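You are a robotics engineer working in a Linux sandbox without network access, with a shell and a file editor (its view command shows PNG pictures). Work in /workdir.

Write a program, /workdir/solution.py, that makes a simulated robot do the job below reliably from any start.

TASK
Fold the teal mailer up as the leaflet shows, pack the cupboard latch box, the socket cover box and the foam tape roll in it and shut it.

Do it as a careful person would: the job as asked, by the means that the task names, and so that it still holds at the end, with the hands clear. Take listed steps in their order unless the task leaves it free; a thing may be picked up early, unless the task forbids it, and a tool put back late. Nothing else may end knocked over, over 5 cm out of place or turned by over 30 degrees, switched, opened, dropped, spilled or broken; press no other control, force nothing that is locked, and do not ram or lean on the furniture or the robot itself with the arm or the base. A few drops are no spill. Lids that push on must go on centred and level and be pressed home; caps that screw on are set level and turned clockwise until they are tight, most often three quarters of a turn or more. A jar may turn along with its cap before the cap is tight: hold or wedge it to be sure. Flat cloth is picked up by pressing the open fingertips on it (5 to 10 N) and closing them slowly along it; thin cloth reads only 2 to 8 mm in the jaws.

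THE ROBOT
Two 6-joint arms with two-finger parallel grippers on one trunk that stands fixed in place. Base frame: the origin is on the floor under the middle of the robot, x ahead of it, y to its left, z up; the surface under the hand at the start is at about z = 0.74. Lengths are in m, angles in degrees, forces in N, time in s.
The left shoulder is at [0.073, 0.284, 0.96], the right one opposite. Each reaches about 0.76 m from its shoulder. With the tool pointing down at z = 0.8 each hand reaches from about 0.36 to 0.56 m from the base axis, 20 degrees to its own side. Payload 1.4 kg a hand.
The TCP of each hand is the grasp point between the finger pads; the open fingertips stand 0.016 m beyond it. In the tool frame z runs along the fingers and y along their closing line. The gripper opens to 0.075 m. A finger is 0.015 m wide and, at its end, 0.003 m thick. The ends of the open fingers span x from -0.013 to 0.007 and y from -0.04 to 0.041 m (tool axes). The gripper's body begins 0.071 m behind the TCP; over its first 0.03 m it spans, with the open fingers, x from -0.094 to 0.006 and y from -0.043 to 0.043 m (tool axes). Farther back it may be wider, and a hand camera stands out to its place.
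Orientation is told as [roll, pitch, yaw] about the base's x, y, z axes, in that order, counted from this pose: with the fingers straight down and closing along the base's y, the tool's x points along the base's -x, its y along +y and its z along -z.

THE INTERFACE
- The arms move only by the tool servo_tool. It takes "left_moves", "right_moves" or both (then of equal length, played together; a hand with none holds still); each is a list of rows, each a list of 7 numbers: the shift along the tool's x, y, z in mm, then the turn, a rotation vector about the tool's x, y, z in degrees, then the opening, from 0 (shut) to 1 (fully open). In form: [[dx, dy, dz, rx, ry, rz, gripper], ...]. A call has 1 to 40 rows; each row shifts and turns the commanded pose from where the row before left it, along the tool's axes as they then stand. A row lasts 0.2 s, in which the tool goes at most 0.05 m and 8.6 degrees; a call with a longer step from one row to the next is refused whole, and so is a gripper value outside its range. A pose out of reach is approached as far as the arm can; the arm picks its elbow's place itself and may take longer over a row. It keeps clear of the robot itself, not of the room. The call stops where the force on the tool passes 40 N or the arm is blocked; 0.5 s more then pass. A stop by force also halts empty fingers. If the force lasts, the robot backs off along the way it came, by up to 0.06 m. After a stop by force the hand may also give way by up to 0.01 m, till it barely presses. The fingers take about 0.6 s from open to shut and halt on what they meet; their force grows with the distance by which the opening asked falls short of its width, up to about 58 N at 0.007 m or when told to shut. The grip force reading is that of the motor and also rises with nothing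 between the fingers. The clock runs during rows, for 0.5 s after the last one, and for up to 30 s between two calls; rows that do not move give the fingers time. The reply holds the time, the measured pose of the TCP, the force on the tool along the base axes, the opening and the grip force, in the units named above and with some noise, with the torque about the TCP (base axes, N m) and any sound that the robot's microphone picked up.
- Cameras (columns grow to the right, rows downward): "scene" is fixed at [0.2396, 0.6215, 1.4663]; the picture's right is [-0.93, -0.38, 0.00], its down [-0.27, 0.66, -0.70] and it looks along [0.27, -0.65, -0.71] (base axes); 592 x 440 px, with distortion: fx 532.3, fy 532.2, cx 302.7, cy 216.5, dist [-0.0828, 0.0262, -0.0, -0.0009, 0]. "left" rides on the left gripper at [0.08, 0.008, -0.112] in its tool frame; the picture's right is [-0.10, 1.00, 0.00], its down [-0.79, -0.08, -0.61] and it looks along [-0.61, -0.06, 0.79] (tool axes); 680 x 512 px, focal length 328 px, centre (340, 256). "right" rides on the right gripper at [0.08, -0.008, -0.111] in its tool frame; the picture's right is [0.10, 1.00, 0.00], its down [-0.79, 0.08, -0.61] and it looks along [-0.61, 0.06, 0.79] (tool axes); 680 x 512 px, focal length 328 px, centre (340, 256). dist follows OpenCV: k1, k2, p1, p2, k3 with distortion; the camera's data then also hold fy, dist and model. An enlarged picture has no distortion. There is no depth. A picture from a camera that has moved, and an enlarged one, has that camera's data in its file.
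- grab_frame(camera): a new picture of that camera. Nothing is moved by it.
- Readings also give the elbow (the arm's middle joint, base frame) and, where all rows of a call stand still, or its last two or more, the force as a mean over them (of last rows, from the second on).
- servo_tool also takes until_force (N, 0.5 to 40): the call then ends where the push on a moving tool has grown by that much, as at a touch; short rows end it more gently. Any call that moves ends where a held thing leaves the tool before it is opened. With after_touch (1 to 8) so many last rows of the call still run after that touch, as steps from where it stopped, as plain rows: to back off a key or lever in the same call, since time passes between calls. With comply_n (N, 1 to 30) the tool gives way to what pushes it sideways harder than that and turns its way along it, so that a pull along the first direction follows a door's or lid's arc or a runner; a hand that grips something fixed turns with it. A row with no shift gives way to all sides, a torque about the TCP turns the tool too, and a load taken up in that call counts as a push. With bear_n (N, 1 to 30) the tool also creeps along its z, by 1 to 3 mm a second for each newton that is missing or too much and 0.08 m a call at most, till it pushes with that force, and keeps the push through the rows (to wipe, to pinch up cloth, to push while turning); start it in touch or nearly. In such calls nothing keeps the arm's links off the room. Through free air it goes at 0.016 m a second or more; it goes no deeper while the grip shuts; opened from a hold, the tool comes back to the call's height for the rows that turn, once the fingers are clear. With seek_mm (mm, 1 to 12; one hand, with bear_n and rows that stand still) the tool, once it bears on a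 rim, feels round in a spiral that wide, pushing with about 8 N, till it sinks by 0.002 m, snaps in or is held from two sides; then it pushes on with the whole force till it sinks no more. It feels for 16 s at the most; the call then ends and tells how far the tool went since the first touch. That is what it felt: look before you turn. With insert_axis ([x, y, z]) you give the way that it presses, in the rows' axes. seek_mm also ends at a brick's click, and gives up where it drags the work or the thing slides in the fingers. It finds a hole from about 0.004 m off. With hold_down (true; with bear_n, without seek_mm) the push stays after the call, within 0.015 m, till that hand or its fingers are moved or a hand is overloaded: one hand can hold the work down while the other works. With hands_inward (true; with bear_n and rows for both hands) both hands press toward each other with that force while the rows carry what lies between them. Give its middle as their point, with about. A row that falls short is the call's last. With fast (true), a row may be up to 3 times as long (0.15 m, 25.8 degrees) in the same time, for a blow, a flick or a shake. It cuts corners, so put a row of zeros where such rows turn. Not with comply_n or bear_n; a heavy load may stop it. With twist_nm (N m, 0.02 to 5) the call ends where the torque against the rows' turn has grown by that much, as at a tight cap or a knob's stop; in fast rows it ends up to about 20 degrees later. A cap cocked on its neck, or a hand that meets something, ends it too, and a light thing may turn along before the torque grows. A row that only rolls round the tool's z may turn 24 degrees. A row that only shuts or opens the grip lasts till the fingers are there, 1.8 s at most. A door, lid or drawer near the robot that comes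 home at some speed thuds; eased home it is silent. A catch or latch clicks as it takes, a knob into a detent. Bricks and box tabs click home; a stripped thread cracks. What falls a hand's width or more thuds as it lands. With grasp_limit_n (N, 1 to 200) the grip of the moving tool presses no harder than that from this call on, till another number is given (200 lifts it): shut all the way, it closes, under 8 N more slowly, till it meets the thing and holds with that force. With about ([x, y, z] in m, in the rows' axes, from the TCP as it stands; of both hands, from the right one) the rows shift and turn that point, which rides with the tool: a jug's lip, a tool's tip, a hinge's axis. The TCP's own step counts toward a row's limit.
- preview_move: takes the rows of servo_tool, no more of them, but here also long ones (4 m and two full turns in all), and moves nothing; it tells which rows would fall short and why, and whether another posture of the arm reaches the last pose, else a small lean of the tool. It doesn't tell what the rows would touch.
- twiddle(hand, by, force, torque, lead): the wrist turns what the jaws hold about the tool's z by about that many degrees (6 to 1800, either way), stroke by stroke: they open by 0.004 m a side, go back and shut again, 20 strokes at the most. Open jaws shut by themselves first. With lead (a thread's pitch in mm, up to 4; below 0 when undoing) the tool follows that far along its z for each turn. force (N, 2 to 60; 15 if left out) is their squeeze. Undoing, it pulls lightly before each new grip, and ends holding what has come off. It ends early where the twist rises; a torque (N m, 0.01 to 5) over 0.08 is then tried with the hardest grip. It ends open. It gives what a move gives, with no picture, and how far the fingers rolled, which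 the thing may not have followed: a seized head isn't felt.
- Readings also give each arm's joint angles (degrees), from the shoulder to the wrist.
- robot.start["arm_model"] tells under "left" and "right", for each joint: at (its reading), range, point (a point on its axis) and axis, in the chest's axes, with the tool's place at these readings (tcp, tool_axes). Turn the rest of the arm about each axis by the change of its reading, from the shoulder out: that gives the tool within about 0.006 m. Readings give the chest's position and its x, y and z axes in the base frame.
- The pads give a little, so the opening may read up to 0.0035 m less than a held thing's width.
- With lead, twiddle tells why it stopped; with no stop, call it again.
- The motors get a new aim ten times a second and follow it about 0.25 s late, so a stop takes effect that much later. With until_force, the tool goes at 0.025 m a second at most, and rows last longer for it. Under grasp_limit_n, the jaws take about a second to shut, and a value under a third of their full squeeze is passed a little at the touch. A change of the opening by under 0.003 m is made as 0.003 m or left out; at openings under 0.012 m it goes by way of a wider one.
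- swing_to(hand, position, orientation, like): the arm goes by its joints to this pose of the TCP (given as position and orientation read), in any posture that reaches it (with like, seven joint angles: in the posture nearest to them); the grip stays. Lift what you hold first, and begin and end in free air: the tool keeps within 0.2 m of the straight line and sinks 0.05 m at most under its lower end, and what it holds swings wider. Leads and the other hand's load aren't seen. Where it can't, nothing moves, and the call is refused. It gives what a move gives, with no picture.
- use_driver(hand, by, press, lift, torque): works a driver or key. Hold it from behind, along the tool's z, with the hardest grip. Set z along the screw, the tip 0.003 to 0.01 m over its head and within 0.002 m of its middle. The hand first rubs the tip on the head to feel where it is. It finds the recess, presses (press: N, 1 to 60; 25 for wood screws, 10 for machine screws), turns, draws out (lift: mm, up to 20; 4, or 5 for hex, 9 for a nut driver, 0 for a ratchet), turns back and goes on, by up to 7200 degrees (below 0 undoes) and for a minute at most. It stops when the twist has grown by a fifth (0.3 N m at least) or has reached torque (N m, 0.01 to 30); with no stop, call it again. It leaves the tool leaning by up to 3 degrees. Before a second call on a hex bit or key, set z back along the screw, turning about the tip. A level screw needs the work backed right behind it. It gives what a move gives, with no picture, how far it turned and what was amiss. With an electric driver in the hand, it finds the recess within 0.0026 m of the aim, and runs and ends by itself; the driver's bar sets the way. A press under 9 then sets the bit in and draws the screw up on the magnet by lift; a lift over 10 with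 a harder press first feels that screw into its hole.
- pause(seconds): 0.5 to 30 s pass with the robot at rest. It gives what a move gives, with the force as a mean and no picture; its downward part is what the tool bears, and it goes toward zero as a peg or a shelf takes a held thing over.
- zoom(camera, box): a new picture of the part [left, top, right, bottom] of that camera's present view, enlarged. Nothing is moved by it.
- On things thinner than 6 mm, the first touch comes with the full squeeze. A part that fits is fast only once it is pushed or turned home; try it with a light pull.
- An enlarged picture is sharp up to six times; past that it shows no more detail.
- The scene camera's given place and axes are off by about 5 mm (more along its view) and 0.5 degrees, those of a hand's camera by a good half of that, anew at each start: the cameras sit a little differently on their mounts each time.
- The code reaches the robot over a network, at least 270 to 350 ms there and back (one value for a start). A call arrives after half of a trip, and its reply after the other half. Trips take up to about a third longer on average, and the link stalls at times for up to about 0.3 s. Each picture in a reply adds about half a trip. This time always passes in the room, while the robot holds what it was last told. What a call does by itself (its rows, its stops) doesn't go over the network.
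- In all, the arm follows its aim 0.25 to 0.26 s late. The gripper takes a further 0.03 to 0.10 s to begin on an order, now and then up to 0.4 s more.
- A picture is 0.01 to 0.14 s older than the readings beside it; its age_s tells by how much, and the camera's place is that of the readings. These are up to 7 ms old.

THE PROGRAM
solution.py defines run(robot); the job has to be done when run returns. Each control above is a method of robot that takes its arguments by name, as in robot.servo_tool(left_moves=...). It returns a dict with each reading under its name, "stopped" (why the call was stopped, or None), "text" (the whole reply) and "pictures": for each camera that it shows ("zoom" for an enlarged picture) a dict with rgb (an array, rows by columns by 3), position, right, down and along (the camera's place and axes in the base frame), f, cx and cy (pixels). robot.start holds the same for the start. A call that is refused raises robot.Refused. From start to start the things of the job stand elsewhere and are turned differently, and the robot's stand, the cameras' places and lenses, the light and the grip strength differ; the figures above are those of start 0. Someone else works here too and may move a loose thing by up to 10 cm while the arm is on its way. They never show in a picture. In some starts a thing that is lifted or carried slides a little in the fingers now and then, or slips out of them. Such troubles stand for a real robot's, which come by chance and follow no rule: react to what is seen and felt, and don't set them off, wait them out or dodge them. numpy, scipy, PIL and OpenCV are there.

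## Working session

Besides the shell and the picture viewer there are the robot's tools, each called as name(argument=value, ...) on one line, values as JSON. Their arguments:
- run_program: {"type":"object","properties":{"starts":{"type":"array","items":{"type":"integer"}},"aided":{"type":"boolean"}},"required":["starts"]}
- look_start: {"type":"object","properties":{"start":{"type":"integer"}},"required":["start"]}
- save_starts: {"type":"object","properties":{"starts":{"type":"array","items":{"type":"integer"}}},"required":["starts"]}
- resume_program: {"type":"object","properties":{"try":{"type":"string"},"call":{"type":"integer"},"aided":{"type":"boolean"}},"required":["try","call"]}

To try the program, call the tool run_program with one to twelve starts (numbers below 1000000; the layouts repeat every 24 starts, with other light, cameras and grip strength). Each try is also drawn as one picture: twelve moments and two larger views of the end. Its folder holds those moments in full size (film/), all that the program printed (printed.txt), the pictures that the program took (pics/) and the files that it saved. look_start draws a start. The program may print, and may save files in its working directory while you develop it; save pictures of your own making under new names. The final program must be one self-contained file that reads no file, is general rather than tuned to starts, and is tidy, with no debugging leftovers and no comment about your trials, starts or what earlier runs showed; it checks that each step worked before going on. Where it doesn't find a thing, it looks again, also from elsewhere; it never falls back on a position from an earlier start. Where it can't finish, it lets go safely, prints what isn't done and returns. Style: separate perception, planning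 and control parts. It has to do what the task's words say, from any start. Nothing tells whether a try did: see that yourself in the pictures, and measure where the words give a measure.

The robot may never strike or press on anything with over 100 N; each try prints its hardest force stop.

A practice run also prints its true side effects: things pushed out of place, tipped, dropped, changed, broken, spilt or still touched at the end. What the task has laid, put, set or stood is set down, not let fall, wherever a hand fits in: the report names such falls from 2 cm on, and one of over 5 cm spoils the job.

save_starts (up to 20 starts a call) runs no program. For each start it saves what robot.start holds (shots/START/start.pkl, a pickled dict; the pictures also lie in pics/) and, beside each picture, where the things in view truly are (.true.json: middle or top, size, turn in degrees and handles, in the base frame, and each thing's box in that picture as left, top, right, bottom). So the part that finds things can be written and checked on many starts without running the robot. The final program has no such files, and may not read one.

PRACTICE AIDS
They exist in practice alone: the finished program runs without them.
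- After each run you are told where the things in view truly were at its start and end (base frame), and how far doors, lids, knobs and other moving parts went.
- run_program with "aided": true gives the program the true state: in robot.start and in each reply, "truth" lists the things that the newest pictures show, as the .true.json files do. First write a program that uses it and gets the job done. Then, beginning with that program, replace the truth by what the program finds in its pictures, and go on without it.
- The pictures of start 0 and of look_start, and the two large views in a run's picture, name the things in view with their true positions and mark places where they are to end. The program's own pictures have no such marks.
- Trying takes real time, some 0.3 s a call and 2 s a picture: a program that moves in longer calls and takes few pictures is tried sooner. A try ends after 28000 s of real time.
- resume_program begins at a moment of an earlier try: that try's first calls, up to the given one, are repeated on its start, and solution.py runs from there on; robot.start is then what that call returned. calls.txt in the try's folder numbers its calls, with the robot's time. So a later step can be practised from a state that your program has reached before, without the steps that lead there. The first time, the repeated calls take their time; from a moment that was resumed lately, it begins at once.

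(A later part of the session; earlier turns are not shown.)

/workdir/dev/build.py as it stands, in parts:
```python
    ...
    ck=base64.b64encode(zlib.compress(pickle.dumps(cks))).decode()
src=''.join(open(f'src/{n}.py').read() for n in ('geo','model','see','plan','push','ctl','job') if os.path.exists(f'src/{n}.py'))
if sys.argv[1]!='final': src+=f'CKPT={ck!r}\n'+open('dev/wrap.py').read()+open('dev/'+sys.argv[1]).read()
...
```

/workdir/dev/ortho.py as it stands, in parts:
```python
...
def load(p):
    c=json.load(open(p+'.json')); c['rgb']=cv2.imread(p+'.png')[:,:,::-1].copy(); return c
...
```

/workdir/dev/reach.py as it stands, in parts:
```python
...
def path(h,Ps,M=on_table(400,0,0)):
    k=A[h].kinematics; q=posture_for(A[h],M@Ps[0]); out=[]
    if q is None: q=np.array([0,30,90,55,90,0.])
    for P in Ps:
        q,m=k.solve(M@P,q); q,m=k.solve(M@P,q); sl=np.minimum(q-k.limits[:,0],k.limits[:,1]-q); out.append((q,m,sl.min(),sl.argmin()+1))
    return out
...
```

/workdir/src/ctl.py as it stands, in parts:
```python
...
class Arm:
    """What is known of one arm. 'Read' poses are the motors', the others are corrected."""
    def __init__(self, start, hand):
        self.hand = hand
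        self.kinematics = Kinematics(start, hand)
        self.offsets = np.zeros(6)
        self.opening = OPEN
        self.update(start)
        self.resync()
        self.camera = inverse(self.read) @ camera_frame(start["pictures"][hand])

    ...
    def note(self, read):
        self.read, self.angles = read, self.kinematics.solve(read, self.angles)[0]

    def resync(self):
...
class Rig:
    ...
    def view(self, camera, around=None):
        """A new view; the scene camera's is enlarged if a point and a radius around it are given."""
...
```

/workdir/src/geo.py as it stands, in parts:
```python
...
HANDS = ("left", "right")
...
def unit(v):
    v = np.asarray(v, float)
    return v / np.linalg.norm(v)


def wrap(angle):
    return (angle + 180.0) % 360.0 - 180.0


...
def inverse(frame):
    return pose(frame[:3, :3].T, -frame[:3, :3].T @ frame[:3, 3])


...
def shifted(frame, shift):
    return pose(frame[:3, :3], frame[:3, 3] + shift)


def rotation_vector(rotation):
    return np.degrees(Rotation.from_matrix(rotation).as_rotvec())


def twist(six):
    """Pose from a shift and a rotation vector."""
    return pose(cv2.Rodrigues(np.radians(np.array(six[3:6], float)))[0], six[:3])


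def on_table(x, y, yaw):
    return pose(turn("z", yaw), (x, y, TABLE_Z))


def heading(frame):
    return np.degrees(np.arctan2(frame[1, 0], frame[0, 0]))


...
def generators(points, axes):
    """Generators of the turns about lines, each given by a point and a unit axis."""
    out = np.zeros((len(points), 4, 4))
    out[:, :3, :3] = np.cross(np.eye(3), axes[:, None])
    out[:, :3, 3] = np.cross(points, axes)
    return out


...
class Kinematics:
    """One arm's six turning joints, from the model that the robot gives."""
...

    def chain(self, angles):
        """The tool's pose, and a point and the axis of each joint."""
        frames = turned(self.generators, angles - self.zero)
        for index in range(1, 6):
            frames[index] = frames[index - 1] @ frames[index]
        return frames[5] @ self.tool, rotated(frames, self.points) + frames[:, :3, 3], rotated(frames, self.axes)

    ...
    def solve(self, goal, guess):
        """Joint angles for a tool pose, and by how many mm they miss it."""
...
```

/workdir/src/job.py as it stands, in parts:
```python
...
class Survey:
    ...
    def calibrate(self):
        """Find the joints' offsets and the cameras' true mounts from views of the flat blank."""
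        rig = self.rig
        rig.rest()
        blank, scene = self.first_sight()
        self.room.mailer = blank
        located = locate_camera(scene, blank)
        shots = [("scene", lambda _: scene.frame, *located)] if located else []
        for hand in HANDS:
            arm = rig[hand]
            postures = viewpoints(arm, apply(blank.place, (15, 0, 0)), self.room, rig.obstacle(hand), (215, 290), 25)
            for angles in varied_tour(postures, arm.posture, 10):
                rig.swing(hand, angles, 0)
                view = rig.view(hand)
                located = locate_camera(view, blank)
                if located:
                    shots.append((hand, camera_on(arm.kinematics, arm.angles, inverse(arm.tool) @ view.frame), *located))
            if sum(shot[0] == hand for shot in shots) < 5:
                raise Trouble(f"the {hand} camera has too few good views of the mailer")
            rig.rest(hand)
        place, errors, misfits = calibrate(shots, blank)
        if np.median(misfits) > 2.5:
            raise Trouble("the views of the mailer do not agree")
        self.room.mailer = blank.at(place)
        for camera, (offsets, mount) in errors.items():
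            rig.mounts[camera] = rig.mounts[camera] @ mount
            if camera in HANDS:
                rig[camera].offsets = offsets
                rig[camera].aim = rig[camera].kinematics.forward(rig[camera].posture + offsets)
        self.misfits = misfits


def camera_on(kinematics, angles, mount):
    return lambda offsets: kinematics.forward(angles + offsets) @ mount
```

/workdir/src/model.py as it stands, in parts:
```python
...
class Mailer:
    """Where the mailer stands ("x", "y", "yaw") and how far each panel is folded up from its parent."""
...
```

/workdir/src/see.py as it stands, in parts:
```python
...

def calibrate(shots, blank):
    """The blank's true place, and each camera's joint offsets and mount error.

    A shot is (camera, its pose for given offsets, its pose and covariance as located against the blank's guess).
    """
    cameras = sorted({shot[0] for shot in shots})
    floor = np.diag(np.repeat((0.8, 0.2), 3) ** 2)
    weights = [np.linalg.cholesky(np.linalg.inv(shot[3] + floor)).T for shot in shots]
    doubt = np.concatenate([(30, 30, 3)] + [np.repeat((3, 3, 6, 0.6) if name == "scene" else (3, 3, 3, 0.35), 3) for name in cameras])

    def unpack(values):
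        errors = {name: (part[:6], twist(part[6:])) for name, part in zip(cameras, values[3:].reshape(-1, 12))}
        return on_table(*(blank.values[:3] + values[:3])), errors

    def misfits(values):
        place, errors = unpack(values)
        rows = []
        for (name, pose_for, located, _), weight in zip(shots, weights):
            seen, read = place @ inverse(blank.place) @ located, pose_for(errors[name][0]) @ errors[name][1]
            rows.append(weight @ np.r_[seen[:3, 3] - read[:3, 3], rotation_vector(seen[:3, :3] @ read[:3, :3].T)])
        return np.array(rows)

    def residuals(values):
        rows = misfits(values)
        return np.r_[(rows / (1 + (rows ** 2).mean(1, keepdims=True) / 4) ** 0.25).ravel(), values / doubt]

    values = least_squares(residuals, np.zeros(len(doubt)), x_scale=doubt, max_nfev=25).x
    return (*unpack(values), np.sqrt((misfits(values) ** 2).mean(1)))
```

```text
truly, at the end (base frame, m): teal mailer middle [0.385, 0.077, 0.741], turned -90.0 degrees; cupboard latch box middle [0.397, 0.43, 0.749], turned -92.0 degrees; teal mailer inside top [0.389, 0.077, 0.743], turned -90.0 degrees; socket cover box middle [0.492, -0.209, 0.748], turned 85.0 degrees; foam tape roll middle [0.298, -0.207, 0.748], turned 57.0 degrees; teal mailer right inner wall middle [0.386, -0.132, 0.741], turned to 0.0 degrees (shut 90.0, open 0.0); teal mailer left inner wall middle [0.385, 0.286, 0.741], turned to 0.0 degrees (shut 90.0, open 0.0); teal mailer right wall top middle [0.386, -0.093, 0.741], turned to 0.0 degrees (shut 90.0, open 0.0); teal mailer right front ear middle [0.297, -0.037, 0.741], turned to -0.0 degrees (shut 90.0, open 0.0); teal mailer right outer wall middle [0.386, -0.053, 0.741], turned to -0.0 degrees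 (shut 90.0, open 0.0); teal mailer left wall top middle [0.385, 0.247, 0.741], turned to 0.0 degrees (shut 90.0, open 0.0); teal mailer left outer wall middle [0.385, 0.207, 0.741], turned to -0.0 degrees (shut 90.0, open 0.0); teal mailer left back ear middle [0.474, 0.191, 0.741], turned to 0.0 degrees (shut 90.0, open 0.0); teal mailer right back ear middle [0.475, -0.037, 0.741], turned to 0.0 degrees (shut 90.0, open 0.0); teal mailer left front ear middle [0.296, 0.191, 0.741], turned to -0.0 degrees (shut 90.0, open 0.0); teal mailer front wall middle [0.295, 0.077, 0.741], turned to -0.0 degrees (shut 90.0, open 0.0)
truly, parts that move: teal mailer right wall top turns from 90 (shut) to 0 (open) degrees: 0 at the start, 0 to 0 on the way, 0 at the end; teal mailer right inner wall turns from 90 (shut) to 0 (open) degrees: 0 at the start, 0 to 0 on the way, 0 at the end; teal mailer right front ear turns from 90 (shut) to 0 (open) degrees: -0 at the start, -0 to -0 on the way, -0 at the end; teal mailer right outer wall turns from 90 (shut) to 0 (open) degrees: -0 at the start, -0 to -0 on the way, -0 at the end; teal mailer left front ear turns from 90 (shut) to 0 (open) degrees: -0 at the start, -0 to -0 on the way, -0 at the end; teal mailer front wall turns from 90 (shut) to 0 (open) degrees: -0 at the start, -0 to -0 on the way, -0 at the end; teal mailer left outer wall turns from 90 (shut) to 0 (open) degrees: -0 at the start, -0 to -0 on the way, -0 at the end; teal mailer left wall top turns from 90 (shut) to 0 (open) degrees: 0 at the start, 0 to 0 on the way, 0 at the end
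cpu 6.329736694999999 time 94.2
blank err [-1.4  2.7  0.9] misfit 21 0.47 0.84 [array([-2.2,  0.2,  0.5,  0.8, -3.3, -1.5]), array([ 0.7, -0.2,  0.3, -1. ,  0.2, -3. ])]

start 16: the program ran to its end; ended at 133 s after 71 calls; force stops 0; side effects: none; picture: runs/055_start16/film.png
truly, at the start (base frame, m): teal mailer middle [0.389, 0.067, 0.741], turned -105.0 degrees; cupboard latch box middle [0.292, 0.468, 0.749], turned -136.0 degrees; teal mailer inside top [0.393, 0.066, 0.743], turned -105.0 degrees; socket cover box middle [0.429, -0.329, 0.748], turned -26.0 degrees; foam tape roll middle [0.421, -0.164, 0.748], turned 29.0 degrees; teal mailer left front ear middle [0.334, 0.2, 0.741], turned to -0.0 degrees (shut 90.0, open 0.0); teal mailer left outer wall middle [0.424, 0.192, 0.741], turned to -0.0 degrees (shut 90.0, open 0.0); teal mailer left wall top middle [0.434, 0.231, 0.741], turned to 0.0 degrees (shut 90.0, open 0.0); teal mailer front wall middle [0.302, 0.091, 0.741], turned to -0.0 degrees (shut 90.0, open 0.0); teal mailer left inner wall middle [0.445, 0.268, 0.741], turned to 0.0 degrees (shut 90.0, open 0.0); teal mailer right front ear middle [0.273, -0.019, 0.741], turned to -0.0 degrees (shut 90.0, open 0.0); teal mailer left back ear middle [0.505, 0.153, 0.741], turned to 0.0 degrees (shut 90.0, open 0.0); teal mailer right wall top middle [0.344, -0.097, 0.741], turned to 0.0 degrees (shut 90.0, open 0.0); teal mailer right inner wall middle [0.333, -0.135, 0.741], turned to 0.0 degrees (shut 90.0, open 0.0); teal mailer right outer wall middle [0.354, -0.058, 0.741], turned to -0.0 degrees (shut 90.0, open 0.0); teal mailer back wall middle [0.476, 0.043, 0.741], turned to -0.0 degrees (shut 90.0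, open 0.0)
truly, at the end (base frame, m): teal mailer middle [0.389, 0.067, 0.741], turned -105.0 degrees; cupboard latch box middle [0.292, 0.468, 0.749], turned -136.0 degrees; teal mailer inside top [0.393, 0.066, 0.743], turned -105.0 degrees; socket cover box middle [0.429, -0.329, 0.748], turned -26.0 degrees; foam tape roll middle [0.421, -0.164, 0.748], turned 29.0 degrees; teal mailer right inner wall middle [0.333, -0.135, 0.741], turned to 0.0 degrees (shut 90.0, open 0.0); teal mailer right wall top middle [0.344, -0.097, 0.741], turned to 0.0 degrees (shut 90.0, open 0.0); teal mailer right back ear middle [0.445, -0.067, 0.741], turned to 0.0 degrees (shut 90.0, open 0.0); teal mailer right outer wall middle [0.354, -0.058, 0.741], turned to -0.0 degrees (shut 90.0, open 0.0); teal mailer right lid wing middle [0.532, -0.086, 0.741], turned to 0.0 degrees (shut 90.0, open 0.0); teal mailer right front ear middle [0.273, -0.019, 0.741], turned to -0.0 degrees (shut 90.0, open 0.0); teal mailer left inner wall middle [0.445, 0.268, 0.741], turned to 0.0 degrees (shut 90.0, open 0.0); teal mailer back wall middle [0.476, 0.043, 0.741], turned to -0.0 degrees (shut 90.0, open 0.0); teal mailer lid middle [0.562, 0.019, 0.741], turned to -0.0 degrees (shut 90.0, open 0.0); teal mailer left wall top middle [0.434, 0.231, 0.741], turned to 0.0 degrees (shut 90.0, open 0.0); teal mailer left front ear middle [0.334, 0.2, 0.741], turned to -0.0 degrees (shut 90.0, open 0.0)
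truly, parts that move: teal mailer left front ear turns from 90 (shut) to 0 (open) degrees: -0 at the start, -0 to -0 on the way, -0 at the end; teal mailer left outer wall turns from 90 (shut) to 0 (open) degrees: -0 at the start, -0 to -0 on the way, -0 at the end; teal mailer left wall top turns from 90 (shut) to 0 (open) degrees: 0 at the start, 0 to 0 on the way, 0 at the end; teal mailer front wall turns from 90 (shut) to 0 (open) degrees: -0 at the start, -0 to -0 on the way, -0 at the end; teal mailer left inner wall turns from 90 (shut) to 0 (open) degrees: 0 at the start, 0 to 0 on the way, 0 at the end; teal mailer right front ear turns from 90 (shut) to 0 (open) degrees: -0 at the start, -0 to -0 on the way, -0 at the end; teal mailer left back ear turns from 90 (shut) to 0 (open) degrees: 0 at the start, 0 to 0 on the way, 0 at the end; teal mailer right wall top turns from 90 (shut) to 0 (open) degrees: 0 at the start, 0 to 0 on the way, 0 at the end
cpu 6.141710765999999 time 95.5
blank err [-1.  16.8  2.3] misfit 21 0.69 2.59 [array([-3.3,  0.6,  0.1,  2.8, -0.4, -3.7]), array([ 2.9, -0.2,  0.2, -3.8,  0.7, -0.2])]

start 19: the program ran to its end; ended at 139 s after 71 calls; force stops 0; side effects: none; picture: runs/055_start19/film.png
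truly, at the start (base frame, m): teal mailer middle [0.366, -0.061, 0.741], turned -89.0 degrees; cupboard latch box middle [0.443, 0.407, 0.749], turned 26.0 degrees; teal mailer inside top [0.37, -0.061, 0.743], turned -89.0 degrees; socket cover box middle [0.634, -0.245, 0.748], turned -51.0 degrees; foam tape roll middle [0.496, -0.354, 0.748], turned -69.0 degrees; teal mailer left front ear middle [0.275, 0.051, 0.741], turned to -0.0 degrees (shut 90.0, open 0.0); teal mailer left outer wall middle [0.364, 0.069, 0.741], turned to -0.0 degrees (shut 90.0, open 0.0); teal mailer left wall top middle [0.363, 0.109, 0.741], turned to 0.0 degrees (shut 90.0, open 0.0); teal mailer left inner wall middle [0.363, 0.148, 0.741], turned to 0.0 degrees (shut 90.0, open 0.0); teal mailer front wall middle [0.276, -0.063, 0.741], turned to -0.0 degrees (shut 90.0, open 0.0); teal mailer left back ear middle [0.453, 0.054, 0.741], turned to 0.0 degrees (shut 90.0, open 0.0); teal mailer back wall middle [0.457, -0.06, 0.741], turned to -0.0 degrees (shut 90.0, open 0.0); teal mailer right front ear middle [0.279, -0.177, 0.741], turned to -0.0 degrees (shut 90.0, open 0.0); teal mailer right inner wall middle [0.37, -0.27, 0.741], turned to 0.0 degrees (shut 90.0, open 0.0); teal mailer left lid wing middle [0.543, 0.051, 0.741], turned to 0.0 degrees (shut 90.0, open 0.0); teal mailer right outer wall middle [0.368, -0.191, 0.741], turned to -0.0 degrees (shut 90.0, open 0.0)
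truly, at the end (base frame, m): teal mailer middle [0.366, -0.061, 0.741], turned -89.0 degrees; cupboard latch box middle [0.443, 0.407, 0.749], turned 26.0 degrees; socket cover box middle [0.634, -0.245, 0.748], turned -51.0 degrees; foam tape roll middle [0.496, -0.354, 0.748], turned -69.0 degrees; teal mailer right inner wall middle [0.37, -0.27, 0.741], turned to 0.0 degrees (shut 90.0, open 0.0); teal mailer right back ear middle [0.457, -0.173, 0.741], turned to 0.0 degrees (shut 90.0, open 0.0); teal mailer right wall top middle [0.369, -0.231, 0.741], turned to 0.0 degrees (shut 90.0, open 0.0); teal mailer right outer wall middle [0.368, -0.191, 0.741], turned to -0.0 degrees (shut 90.0, open 0.0); teal mailer left inner wall middle [0.363, 0.148, 0.741], turned to 0.0 degrees (shut 90.0, open 0.0); teal mailer lid middle [0.546, -0.058, 0.741], turned to -0.0 degrees (shut 90.0, open 0.0); teal mailer back wall middle [0.457, -0.06, 0.741], turned to -0.0 degrees (shut 90.0, open 0.0); teal mailer right front ear middle [0.279, -0.177, 0.741], turned to -0.0 degrees (shut 90.0, open 0.0); teal mailer tuck flap middle [0.631, -0.057, 0.741], turned to -0.0 degrees (shut 90.0, open 0.0); teal mailer left wall top middle [0.363, 0.109, 0.741], turned to 0.0 degrees (shut 90.0, open 0.0); teal mailer left outer wall middle [0.364, 0.069, 0.741], turned to -0.0 degrees (shut 90.0, open 0.0); teal mailer left back ear middle [0.453, 0.054, 0.741], turned to 0.0 degrees (shut 90.0, open 0.0)
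truly, parts that move: teal mailer left front ear turns from 90 (shut) to 0 (open) degrees: -0 at the start, -0 to -0 on the way, -0 at the end; teal mailer left outer wall turns from 90 (shut) to 0 (open) degrees: -0 at the start, -0 to -0 on the way, -0 at the end; teal mailer left wall top turns from 90 (shut) to 0 (open) degrees: 0 at the start, 0 to 0 on the way, 0 at the end; teal mailer left inner wall turns from 90 (shut) to 0 (open) degrees: 0 at the start, 0 to 0 on the way, 0 at the end; teal mailer front wall turns from 90 (shut) to 0 (open) degrees: -0 at the start, -0 to -0 on the way, -0 at the end; teal mailer left back ear turns from 90 (shut) to 0 (open) degrees: 0 at the start, 0 to 0 on the way, 0 at the end; teal mailer back wall turns from 90 (shut) to 0 (open) degrees: -0 at the start, -0 to -0 on the way, -0 at the end; teal mailer right front ear turns from 90 (shut) to 0 (open) degrees: -0 at the start, -0 to -0 on the way, -0 at the end
cpu 6.353453353 time 101.1
blank err [-16.8  -6.5  -1.3] misfit 21 0.97 1.44 [array([ 1.1,  0.4,  0.2,  1.9,  1.1, -1.3]), array([-1.4,  0.1,  0.8,  4.6,  0.3, -4.1])]

start 21: the program ran to its end; ended at 134 s after 66 calls; force stops 0; side effects: none; picture: runs/055_start21/film.png
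truly, at the start (base frame, m): teal mailer middle [0.361, -0.027, 0.741], turned -92.0 degrees; cupboard latch box middle [0.329, 0.377, 0.749], turned -160.0 degrees; teal mailer inside top [0.365, -0.027, 0.743], turned -92.0 degrees; socket cover box middle [0.497, -0.34, 0.748], turned -46.0 degrees; foam tape roll middle [0.24, -0.242, 0.748], turned -127.0 degrees; teal mailer left outer wall middle [0.366, 0.103, 0.741], turned to -0.0 degrees (shut 90.0, open 0.0); teal mailer left front ear middle [0.276, 0.09, 0.741], turned to -0.0 degrees (shut 90.0, open 0.0); teal mailer left wall top middle [0.367, 0.143, 0.741], turned to 0.0 degrees (shut 90.0, open 0.0); teal mailer left inner wall middle [0.368, 0.182, 0.741], turned to 0.0 degrees (shut 90.0, open 0.0); teal mailer left back ear middle [0.454, 0.084, 0.741], turned to 0.0 degrees (shut 90.0, open 0.0); teal mailer front wall middle [0.271, -0.024, 0.741], turned to -0.0 degrees (shut 90.0, open 0.0); teal mailer right front ear middle [0.268, -0.138, 0.741], turned to -0.0 degrees (shut 90.0, open 0.0); teal mailer right outer wall middle [0.356, -0.157, 0.741], turned to -0.0 degrees (shut 90.0, open 0.0); teal mailer right wall top middle [0.355, -0.197, 0.741], turned to 0.0 degrees (shut 90.0, open 0.0); teal mailer right inner wall middle [0.354, -0.236, 0.741], turned to 0.0 degrees (shut 90.0, open 0.0); teal mailer back wall middle [0.452, -0.03, 0.741], turned to -0.0 degrees (shut 90.0, open 0.0)
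truly, at the end (base frame, m): teal mailer middle [0.361, -0.027, 0.741], turned -92.0 degrees; cupboard latch box middle [0.329, 0.377, 0.749], turned -160.0 degrees; socket cover box middle [0.497, -0.34, 0.748], turned -46.0 degrees; foam tape roll middle [0.24, -0.242, 0.748], turned -127.0 degrees; teal mailer right front ear middle [0.268, -0.138, 0.741], turned to -0.0 degrees (shut 90.0, open 0.0); teal mailer right inner wall middle [0.354, -0.236, 0.741], turned to 0.0 degrees (shut 90.0, open 0.0); teal mailer right wall top middle [0.355, -0.197, 0.741], turned to 0.0 degrees (shut 90.0, open 0.0); teal mailer right outer wall middle [0.356, -0.157, 0.741], turned to -0.0 degrees (shut 90.0, open 0.0); teal mailer left inner wall middle [0.368, 0.182, 0.741], turned to 0.0 degrees (shut 90.0, open 0.0); teal mailer left wall top middle [0.367, 0.143, 0.741], turned to 0.0 degrees (shut 90.0, open 0.0); teal mailer front wall middle [0.271, -0.024, 0.741], turned to -0.0 degrees (shut 90.0, open 0.0); teal mailer right back ear middle [0.446, -0.144, 0.741], turned to 0.0 degrees (shut 90.0, open 0.0); teal mailer left outer wall middle [0.366, 0.103, 0.741], turned to -0.0 degrees (shut 90.0, open 0.0); teal mailer left front ear middle [0.276, 0.09, 0.741], turned to -0.0 degrees (shut 90.0, open 0.0); teal mailer back wall middle [0.452, -0.03, 0.741], turned to -0.0 degrees (shut 90.0, open 0.0); teal mailer right lid wing middle [0.536, -0.142, 0.741], turned to 0.0 degrees (shut 90.0, open 0.0)
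truly, parts that move: teal mailer left outer wall turns from 90 (shut) to 0 (open) degrees: -0 at the start, -0 to -0 on the way, -0 at the end; teal mailer left front ear turns from 90 (shut) to 0 (open) degrees: -0 at the start, -0 to -0 on the way, -0 at the end; teal mailer left wall top turns from 90 (shut) to 0 (open) degrees: 0 at the start, 0 to 0 on the way, 0 at the end; teal mailer left inner wall turns from 90 (shut) to 0 (open) degrees: 0 at the start, 0 to 0 on the way, 0 at the end; teal mailer left back ear turns from 90 (shut) to 0 (open) degrees: 0 at the start, 0 to 0 on the way, 0 at the end; teal mailer front wall turns from 90 (shut) to 0 (open) degrees: -0 at the start, -0 to -0 on the way, -0 at the end; teal mailer right front ear turns from 90 (shut) to 0 (open) degrees: -0 at the start, -0 to -0 on the way, -0 at the end; teal mailer right outer wall turns from 90 (shut) to 0 (open) degrees: -0 at the start, -0 to -0 on the way, -0 at the end
cpu 6.092281386 time 93.1
blank err [-0.5 11.6  2.5] misfit 20 0.95 2.84 [array([-2.3,  0.7, -0.2,  3.4,  1.6,  1.4]), array([ 2.9, -0.5,  0.8, -4. ,  0.8, -5.3])]

start 22: the program ran to its end; ended at 141 s after 71 calls; force stops 0; side effects: none; picture: runs/055_start22/film.png
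truly, at the start (base frame, m): teal mailer middle [0.428, -0.055, 0.741], turned -47.0 degrees; cupboard latch box middle [0.392, 0.286, 0.749], turned 95.0 degrees; teal mailer inside top [0.43, -0.052, 0.743], turned -47.0 degrees; socket cover box middle [0.444, -0.342, 0.748], turned -27.0 degrees; foam tape roll middle [0.332, -0.235, 0.748], turned 61.0 degrees; teal mailer left wall top middle [0.311, 0.068, 0.741], turned to 0.0 degrees (shut 90.0, open 0.0); teal mailer left inner wall middle [0.284, 0.097, 0.741], turned to 0.0 degrees (shut 90.0, open 0.0); teal mailer left outer wall middle [0.338, 0.039, 0.741], turned to -0.0 degrees (shut 90.0, open 0.0); teal mailer left front ear middle [0.284, -0.033, 0.741], turned to -0.0 degrees (shut 90.0, open 0.0); teal mailer left back ear middle [0.414, 0.089, 0.741], turned to 0.0 degrees (shut 90.0, open 0.0); teal mailer front wall middle [0.362, -0.117, 0.741], turned to 0.0 degrees (shut 90.0, open 0.0); teal mailer right front ear middle [0.441, -0.199, 0.741], turned to -0.0 degrees (shut 90.0, open 0.0); teal mailer back wall middle [0.493, 0.008, 0.741], turned to -0.0 degrees (shut 90.0, open 0.0); teal mailer left lid wing middle [0.482, 0.147, 0.741], turned to 0.0 degrees (shut 90.0, open 0.0); teal mailer right outer wall middle [0.517, -0.149, 0.741], turned to -0.0 degrees (shut 90.0, open 0.0); teal mailer lid middle [0.558, 0.069, 0.741], turned to -0.0 degrees (shut 90.0, open 0.0)
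truly, at the end (base frame, m): teal mailer middle [0.428, -0.055, 0.741], turned -47.0 degrees; cupboard latch box middle [0.392, 0.286, 0.749], turned 95.0 degrees; teal mailer inside top [0.43, -0.052, 0.743], turned -47.0 degrees; socket cover box middle [0.444, -0.342, 0.748], turned -27.0 degrees; foam tape roll middle [0.332, -0.235, 0.748], turned 61.0 degrees; teal mailer right front ear middle [0.441, -0.199, 0.741], turned to -0.0 degrees (shut 90.0, open 0.0); teal mailer front wall middle [0.362, -0.117, 0.741], turned to 0.0 degrees (shut 90.0, open 0.0); teal mailer left back ear middle [0.414, 0.089, 0.741], turned to 0.0 degrees (shut 90.0, open 0.0); teal mailer right outer wall middle [0.517, -0.149, 0.741], turned to -0.0 degrees (shut 90.0, open 0.0); teal mailer right wall top middle [0.544, -0.178, 0.741], turned to 0.0 degrees (shut 90.0, open 0.0); teal mailer left inner wall middle [0.284, 0.097, 0.741], turned to 0.0 degrees (shut 90.0, open 0.0); teal mailer left wall top middle [0.311, 0.068, 0.741], turned to 0.0 degrees (shut 90.0, open 0.0); teal mailer right inner wall middle [0.571, -0.206, 0.741], turned to 0.0 degrees (shut 90.0, open 0.0); teal mailer left outer wall middle [0.338, 0.039, 0.741], turned to -0.0 degrees (shut 90.0, open 0.0); teal mailer lid middle [0.558, 0.069, 0.741], turned to -0.0 degrees (shut 90.0, open 0.0); teal mailer tuck flap middle [0.619, 0.127, 0.741], turned to -0.0 degrees (shut 90.0, open 0.0)
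truly, parts that move: teal mailer left wall top turns from 90 (shut) to 0 (open) degrees: 0 at the start, 0 to 0 on the way, 0 at the end; teal mailer left inner wall turns from 90 (shut) to 0 (open) degrees: 0 at the start, 0 to 0 on the way, 0 at the end; teal mailer left outer wall turns from 90 (shut) to 0 (open) degrees: -0 at the start, -0 to -0 on the way, -0 at the end; teal mailer left front ear turns from 90 (shut) to 0 (open) degrees: -0 at the start, -0 to -0 on the way, -0 at the end; teal mailer left back ear turns from 90 (shut) to 0 (open) degrees: 0 at the start, 0 to 0 on the way, 0 at the end; teal mailer front wall turns from 90 (shut) to 0 (open) degrees: 0 at the start, 0 to 0 on the way, 0 at the end; teal mailer right front ear turns from 90 (shut) to 0 (open) degrees: -0 at the start, -0 to -0 on the way, -0 at the end; teal mailer back wall turns from 90 (shut) to 0 (open) degrees: -0 at the start, -0 to -0 on the way, -0 at the end
cpu 6.572094076 time 98.8
blank err [-2.  -2.4  0.3] misfit 21 0.77 1.25 [array([ 0.2, -0.2,  1. , -0.6,  0.9,  1.7]), array([-0.7, -0.1,  0.6,  0. , -0.5, -3.3])]
```

```bash
cd /workdir; cat > dev/t3.py <<'E'
import pickle,glob,sys
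exec(''.join(open(f'src/{n}.py').read() for n in ('geo','model','see')))
np.set_printoptions(linewidth=200,suppress=True,precision=1)
def grav(k,q):
    T,p,a=k.chain(q); p=p/1000
    ms=[(1.2,(p[1]+p[2])/2,2),(1.0,(p[2]+p[3])/2,3),(0.45,p[3]*.3+p[4]*.7,4),(0.4,p[5],5),(0.7,p[5]+T[:3,2]*0.04,6)]
    return np.array([sum(np.cross(c-p[j],[0,0,-9.81*m])@a[j] for m,c,n in ms if j<n) for j in range(6)])
D=[]
for d in sorted(glob.glob('runs/055_*')):
    S=pickle.load(open(d+'/shots.pkl','rb')); L=pickle.load(open(d+'/log.pkl','rb')); m=L['truth']['teal mailer']
    true=on_table(m['centre'][0]*1000,m['centre'][1]*1000,m['yaw']+90); B=on_table(*S['blank'][:3])
    for h in HANDS:
        K=Kinematics(S['start'],h); V=[]
        for n,arrs,loc,cov in S['shots']:
            if n==h:
                q=[a for a in arrs if a.ndim==1][0]; mount=[a for a in arrs if a.ndim==2][0]
                V.append((q,mount,true@inverse(B)@loc,np.linalg.cholesky(np.linalg.inv(cov+np.diag(np.repeat((.8,.2),3)**2))).T,grav(K,q)))
        D.append((d.split('start')[1],h,K,V))
pickle.dump([(s,h,vars(K),V) for s,h,K,V in D],open('/tmp/D.pkl','wb'))
for mode in ('off','off base','off fore','off flex','off base flex','off base lash'):
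    out=[];X=[]
    for s,h,K,V in D:
        def f(x,full=False):
            R=[]
            for q,mount,C,W,g in V:
                dq=x[:6]+('flex' in mode)*x[15:21]*g+('lash' in mode)*x[15:21]*np.tanh(g/.1); T,p,a=K.chain(q+dq)
                if 'base' in mode: T=shifted(T,x[12:15])
                if 'fore' in mode: u=unit(p[3]-p[2]); T=shifted(T,x[12]*u+x[13]*a[3]+x[14]*np.cross(u,a[3]))
                T=T@mount@twist(x[6:12]); R.append(W@np.r_[C[:3,3]-T[:3,3],rotation_vector(C[:3,:3]@T[:3,:3].T)])
            return np.array(R) if full else np.r_[np.ravel(R),x/np.r_[[3]*9,[.35]*3,[15]*3,[.5]*6]]
        x=least_squares(f,np.zeros(21),max_nfev=6).x; out.append(np.sqrt((f(x,True)**2).mean())); X.append(x)
    print(mode,np.round(out,2).tolist(),np.mean(out).round(2))
    if mode in('off base','off base flex'):
        if mode=='off base':
            for (s,h,K,V),x in list(zip(D,X))[4:12]: print('  ',s,h,x[:15])
        print('  mean',np.mean(X[::2],0).round(2).tolist(),'\n  std',np.std(X,0).round(2).tolist())
E
python3 dev/t3.py
```

```text
off [0.69, 0.78, 0.86, 0.74, 1.61, 2.06, 1.25, 3.12, 1.1, 1.01, 1.94, 1.81, 1.0, 1.03, 0.92, 0.7, 1.56, 1.56, 1.23, 1.0] 1.3
off base [0.67, 0.7, 0.57, 0.5, 0.68, 0.68, 0.87, 0.95, 0.55, 0.59, 0.72, 0.8, 0.8, 0.82, 0.64, 0.53, 0.51, 0.65, 0.76, 0.94] 0.7
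   16 left [-0.9  0.4  0.4  2.7 -0.4 -3.6  0.1 -1.9 -0.6  0.3  0.   0.1 11.2 -3.6 -0.4]
   16 right [  0.5   0.3   0.   -4.1   0.7  -0.3   1.4  -1.3  -1.5   0.1   0.2   0.1 -15.5  -4.2   3.8]
   19 left [-0.4  0.2  0.1  2.3  1.1 -1.5  0.6  0.1  2.2  0.1 -0.1 -0.1  7.4 -2.4 -3.2]
   19 right [-0.2 -0.1  0.9  4.8  0.4 -4.2 -0.1  0.1  1.7  0.1  0.1  0.  22.5  1.  -1.7]
   2 left [-1.  -0.1  0.7  2.2 -0.8  1.1 -1.7  2.4  6.5  0.3  0.   0.1  9.1 -1.   0.1]
   2 right [-0.2  0.1  0.6 -2.  -0.6  0.7 -1.7 -1.5  2.2  0.4 -0.2 -0.1 -6.4 -3.6  3.4]
   21 left [-0.   0.2  0.5  3.3  1.6  1.2 -1.4  1.3  3.7 -0.2  0.   0.  15.9 -2.5 -2.6]
   21 right [ -0.2  -0.1   0.6  -4.    0.8  -5.8   1.2  -1.1   1.    0.3   0.4   0.2 -15.    5.1   2. ]
  mean [-0.53, 0.21, 0.51, 1.05, -0.12, -0.45, -0.96, -0.26, 1.16, 0.06, -0.04, 0.01, 5.49, -0.58, 0.33, 0.0, 0.0, 0.0, 0.0, 0.0, 0.0] 
  std [0.58, 0.28, 0.42, 2.54, 1.38, 2.07, 1.52, 1.79, 2.54, 0.17, 0.16, 0.11, 9.99, 3.35, 2.39, 0.0, 0.0, 0.0, 0.0, 0.0, 0.0]
off fore [0.69, 0.76, 0.73, 0.63, 1.19, 1.34, 1.09, 2.16, 0.92, 0.72, 1.48, 1.16, 0.94, 0.99, 0.79, 0.53, 1.29, 0.92, 0.87, 0.99] 1.01
off flex [0.68, 0.63, 0.78, 0.67, 1.13, 1.63, 1.12, 2.37, 0.96, 0.83, 1.62, 1.42, 0.98, 0.9, 0.85, 0.61, 1.5, 1.13, 1.04, 0.91] 1.09
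off base flex [0.66, 0.62, 0.55, 0.44, 0.61, 0.65, 0.77, 0.9, 0.52, 0.57, 0.68, 0.73, 0.77, 0.74, 0.61, 0.5, 0.48, 0.51, 0.64, 0.88] 0.64
  mean [-0.5, 0.27, -0.26, 1.01, -0.1, -0.4, -0.98, -0.3, 1.17, 0.05, -0.04, 0.02, 5.49, -0.38, 0.32, 0.0, -0.0, 0.14, 0.14, -0.02, 0.0] 
  std [0.59, 0.52, 0.6, 2.52, 1.39, 2.06, 1.55, 1.76, 2.38, 0.18, 0.17, 0.11, 9.64, 3.43, 2.46, 0.0, 0.03, 0.15, 0.18, 0.2, 0.0]
off base lash [0.67, 0.59, 0.52, 0.46, 0.62, 0.67, 0.85, 0.9, 0.54, 0.59, 0.69, 0.79, 0.8, 0.78, 0.62, 0.53, 0.49, 0.53, 0.76, 0.89] 0.66
```

```bash
cd /workdir; python3 - <<'E'
s=open('src/see.py').read()
a=s.index('def calibrate(')
s=s[:a]+'''def calibrate(shots, blank):
    """The blank's true place, each camera's errors (joint offsets, shift of its arm, mount), and each shot's misfit.

    A shot is: camera, its pose for given offsets and shift, its pose and covariance as located against the blank.
    """
    cameras = sorted({shot[0] for shot in shots})
    floor = np.diag(np.repeat((0.7, 0.17), 3) ** 2)
    weights = [np.linalg.cholesky(np.linalg.inv(shot[3] + floor)).T for shot in shots]
    doubt = np.concatenate([(30, 30, 3)] + [np.repeat((0.6, 3, 4, 6, 0.5) if name == "scene" else (0.6, 3, 4, 2.5, 0.25), 3)
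                                            for name in cameras])

    def unpack(values):
        errors = {name: (part[:6], part[6:9], twist(part[9:])) for name, part in zip(cameras, values[3:].reshape(-1, 15))}
        return on_table(*(blank.values[:3] + values[:3])), errors

    def misfits(values):
        place, errors = unpack(values)
        rows = []
        for (name, pose_for, located, _), weight in zip(shots, weights):
            seen, read = place @ inverse(blank.place) @ located, pose_for(*errors[name][:2]) @ errors[name][2]
            rows.append(weight @ np.r_[seen[:3, 3] - read[:3, 3], rotation_vector(seen[:3, :3] @ read[:3, :3].T)])
        return np.array(rows)

    def residuals(values):
        rows = misfits(values)
        return np.r_[(rows / (1 + (rows ** 2).mean(1, keepdims=True) / 2) ** 0.35).ravel(), values / doubt]

    values = least_squares(residuals, np.zeros(len(doubt)), x_scale=doubt, max_nfev=25).x
    return (*unpack(values), np.sqrt((misfits(values) ** 2).mean(1)))
'''
open('src/see.py','w').write(s)
s=open('src/geo.py').read()
s=s.replace('''    def chain(self, angles):''','''    def move_base(self, shift):
        self.points, self.tool = self.points + shift, shifted(self.tool, shift)
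        self.generators = generators(self.points, self.axes)

    def chain(self, angles):''')
open('src/geo.py','w').write(s)
s=open('src/ctl.py').read()
s=s.replace("        self.offsets = np.zeros(6)\n","        self.offsets, self.shift = np.zeros(6), np.zeros(3)\n")
s=s.replace('''        self.read, self.angles = read, self.kinematics.solve(read, self.angles)[0]
''','''        self.read = shifted(read, self.shift)
        self.angles = self.kinematics.solve(self.read, self.angles)[0]

    def base_shift(self, offsets, shift):
        """The arm's shift in all: the robot reads its tool's place nearly right in front of the shoulder."""
        forward, ahead = self.kinematics.forward, np.array([0, 20, 90, 70, 90, 0.0])
        return shift + forward(ahead)[:3, 3] - forward(ahead + offsets)[:3, 3]

    def camera_model(self):
        """The camera's present pose as it depends on the arm's errors."""
        angles = self.angles
        return lambda offsets, shift: shifted(self.kinematics.forward(angles + offsets), self.base_shift(offsets, shift)) @ self.camera

    def correct(self, offsets, shift):
        self.offsets, self.shift = offsets, self.base_shift(offsets, shift)
        self.kinematics.move_base(self.shift)
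        self.read, self.command = shifted(self.read, self.shift), shifted(self.command, self.shift)
        self.aim = self.kinematics.forward(self.posture + offsets)
''')
open('src/ctl.py','w').write(s)
s=open('src/job.py').read()
s=s.replace('lambda _: scene.frame','lambda *_: scene.frame').replace("camera_on(arm.kinematics, arm.angles, inverse(arm.tool) @ view.frame)","arm.camera_model()")
a=s.index('        for camera, (offsets, mount) in')
s=s[:a]+'''        for camera, (offsets, shift, mount) in errors.items():
            rig.mounts[camera] = mount
            if camera in HANDS:
                rig[camera].correct(offsets, shift)
        self.misfits = misfits
'''
open('src/job.py','w').write(s)
E
cat > dev/t4.py <<'E'
import pickle,glob,sys
exec(''.join(open(f'src/{n}.py').read() for n in ('geo','model','see','plan','ctl')))
np.set_printoptions(linewidth=200,suppress=True,precision=1)
for d in sorted(glob.glob('runs/055_*')):
    st=int(d.split('start')[1]); S=pickle.load(open(d+'/shots.pkl','rb')); L=pickle.load(open(d+'/log.pkl','rb')); m=L['truth']['teal mailer']
    start=pickle.load(open(f'shots/{st}/start.pkl','rb')); A={h:Arm(start,h) for h in HANDS}; shots=[]
    for n,arrs,loc,cov in S['shots']:
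        if n=='scene': shots.append((n,lambda *_,F=arrs:F,loc,cov))
        else: A[n].angles=[a for a in arrs if a.ndim==1][0]; shots.append((n,A[n].camera_model(),loc,cov))
    place,err,mis=calibrate(shots,Mailer(S['blank']))
    print(st,np.r_[place[:2,3]-np.array(m['centre'][:2])*1000,wrap(heading(place)-m['yaw']-90)],np.median(mis).round(2),mis.max().round(1),[err[h][1] for h in HANDS])
E
python3 dev/t4.py; python3 - <<'E'
import pickle,glob,os
from PIL import Image
out=Image.new('RGB',(200*10,170*3+0))
for k,d in enumerate(sorted(glob.glob('/workdir/runs/055_*'))):
    L=pickle.load(open(d+'/log.pkl','rb')); fs=sorted(glob.glob(d+'/pics/*.png'),key=lambda s:int(os.path.basename(s).split('_')[0])); fs=fs[-len(L['views']):]
    for j,(n,i) in enumerate(L['close'].items()): out.paste(Image.open(fs[i]).convert('RGB').crop((190,30,490,285)).resize((200,170)),(200*k,170*j))
out.save('/workdir/dev/a.png')
E
```

```text
12 [ 1.5 -0.2  0.4] 0.65 1.2 [array([-1.7,  2.7, -2. ]), array([ 2.4, -2.6,  0. ])]
15 [-0.3  0.8 -0.1] 0.48 1.0 [array([-0.6,  1.8, -2.1]), array([-2.2, -1.1, -0.4])]
16 [ 0.6 -1.1 -0.5] 0.7 1.1 [array([ 0.7,  1.5, -1.3]), array([-1.4, -4. , -0.5])]
19 [ 2.1 -1.1 -0.1] 0.83 1.6 [array([ 0.2,  2.6, -2.7]), array([-0.1, -5.2,  0.7])]
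2 [ 1.9  1.6 -0.4] 0.55 1.0 [array([1. , 3.5, 0.1]), array([-1.2, -0.1, -0.5])]
21 [-0.5 -1.6  0.1] 0.84 1.4 [array([-1.3, -0.3, -2. ]), array([-1.3, -4.7, -1.7])]
22 [0.1 0.8 0.4] 0.77 1.5 [array([-0.3,  3.8, -1.3]), array([ 0.2, -2. , -0.7])]
4 [ 0.3  1.4 -0.4] 0.58 1.1 [array([-0.8,  3. , -1.9]), array([-0.4, -1.4,  0.5])]
7 [-1.   0.7 -0.3] 0.65 1.1 [array([0.5, 3. , 0.9]), array([-1.1, -2.1, -0. ])]
8 [ 0.7  1.2 -0.4] 0.84 1.7 [array([ 0.3,  4.1, -2.1]), array([-0.9, -2.4, -1.1])]
```

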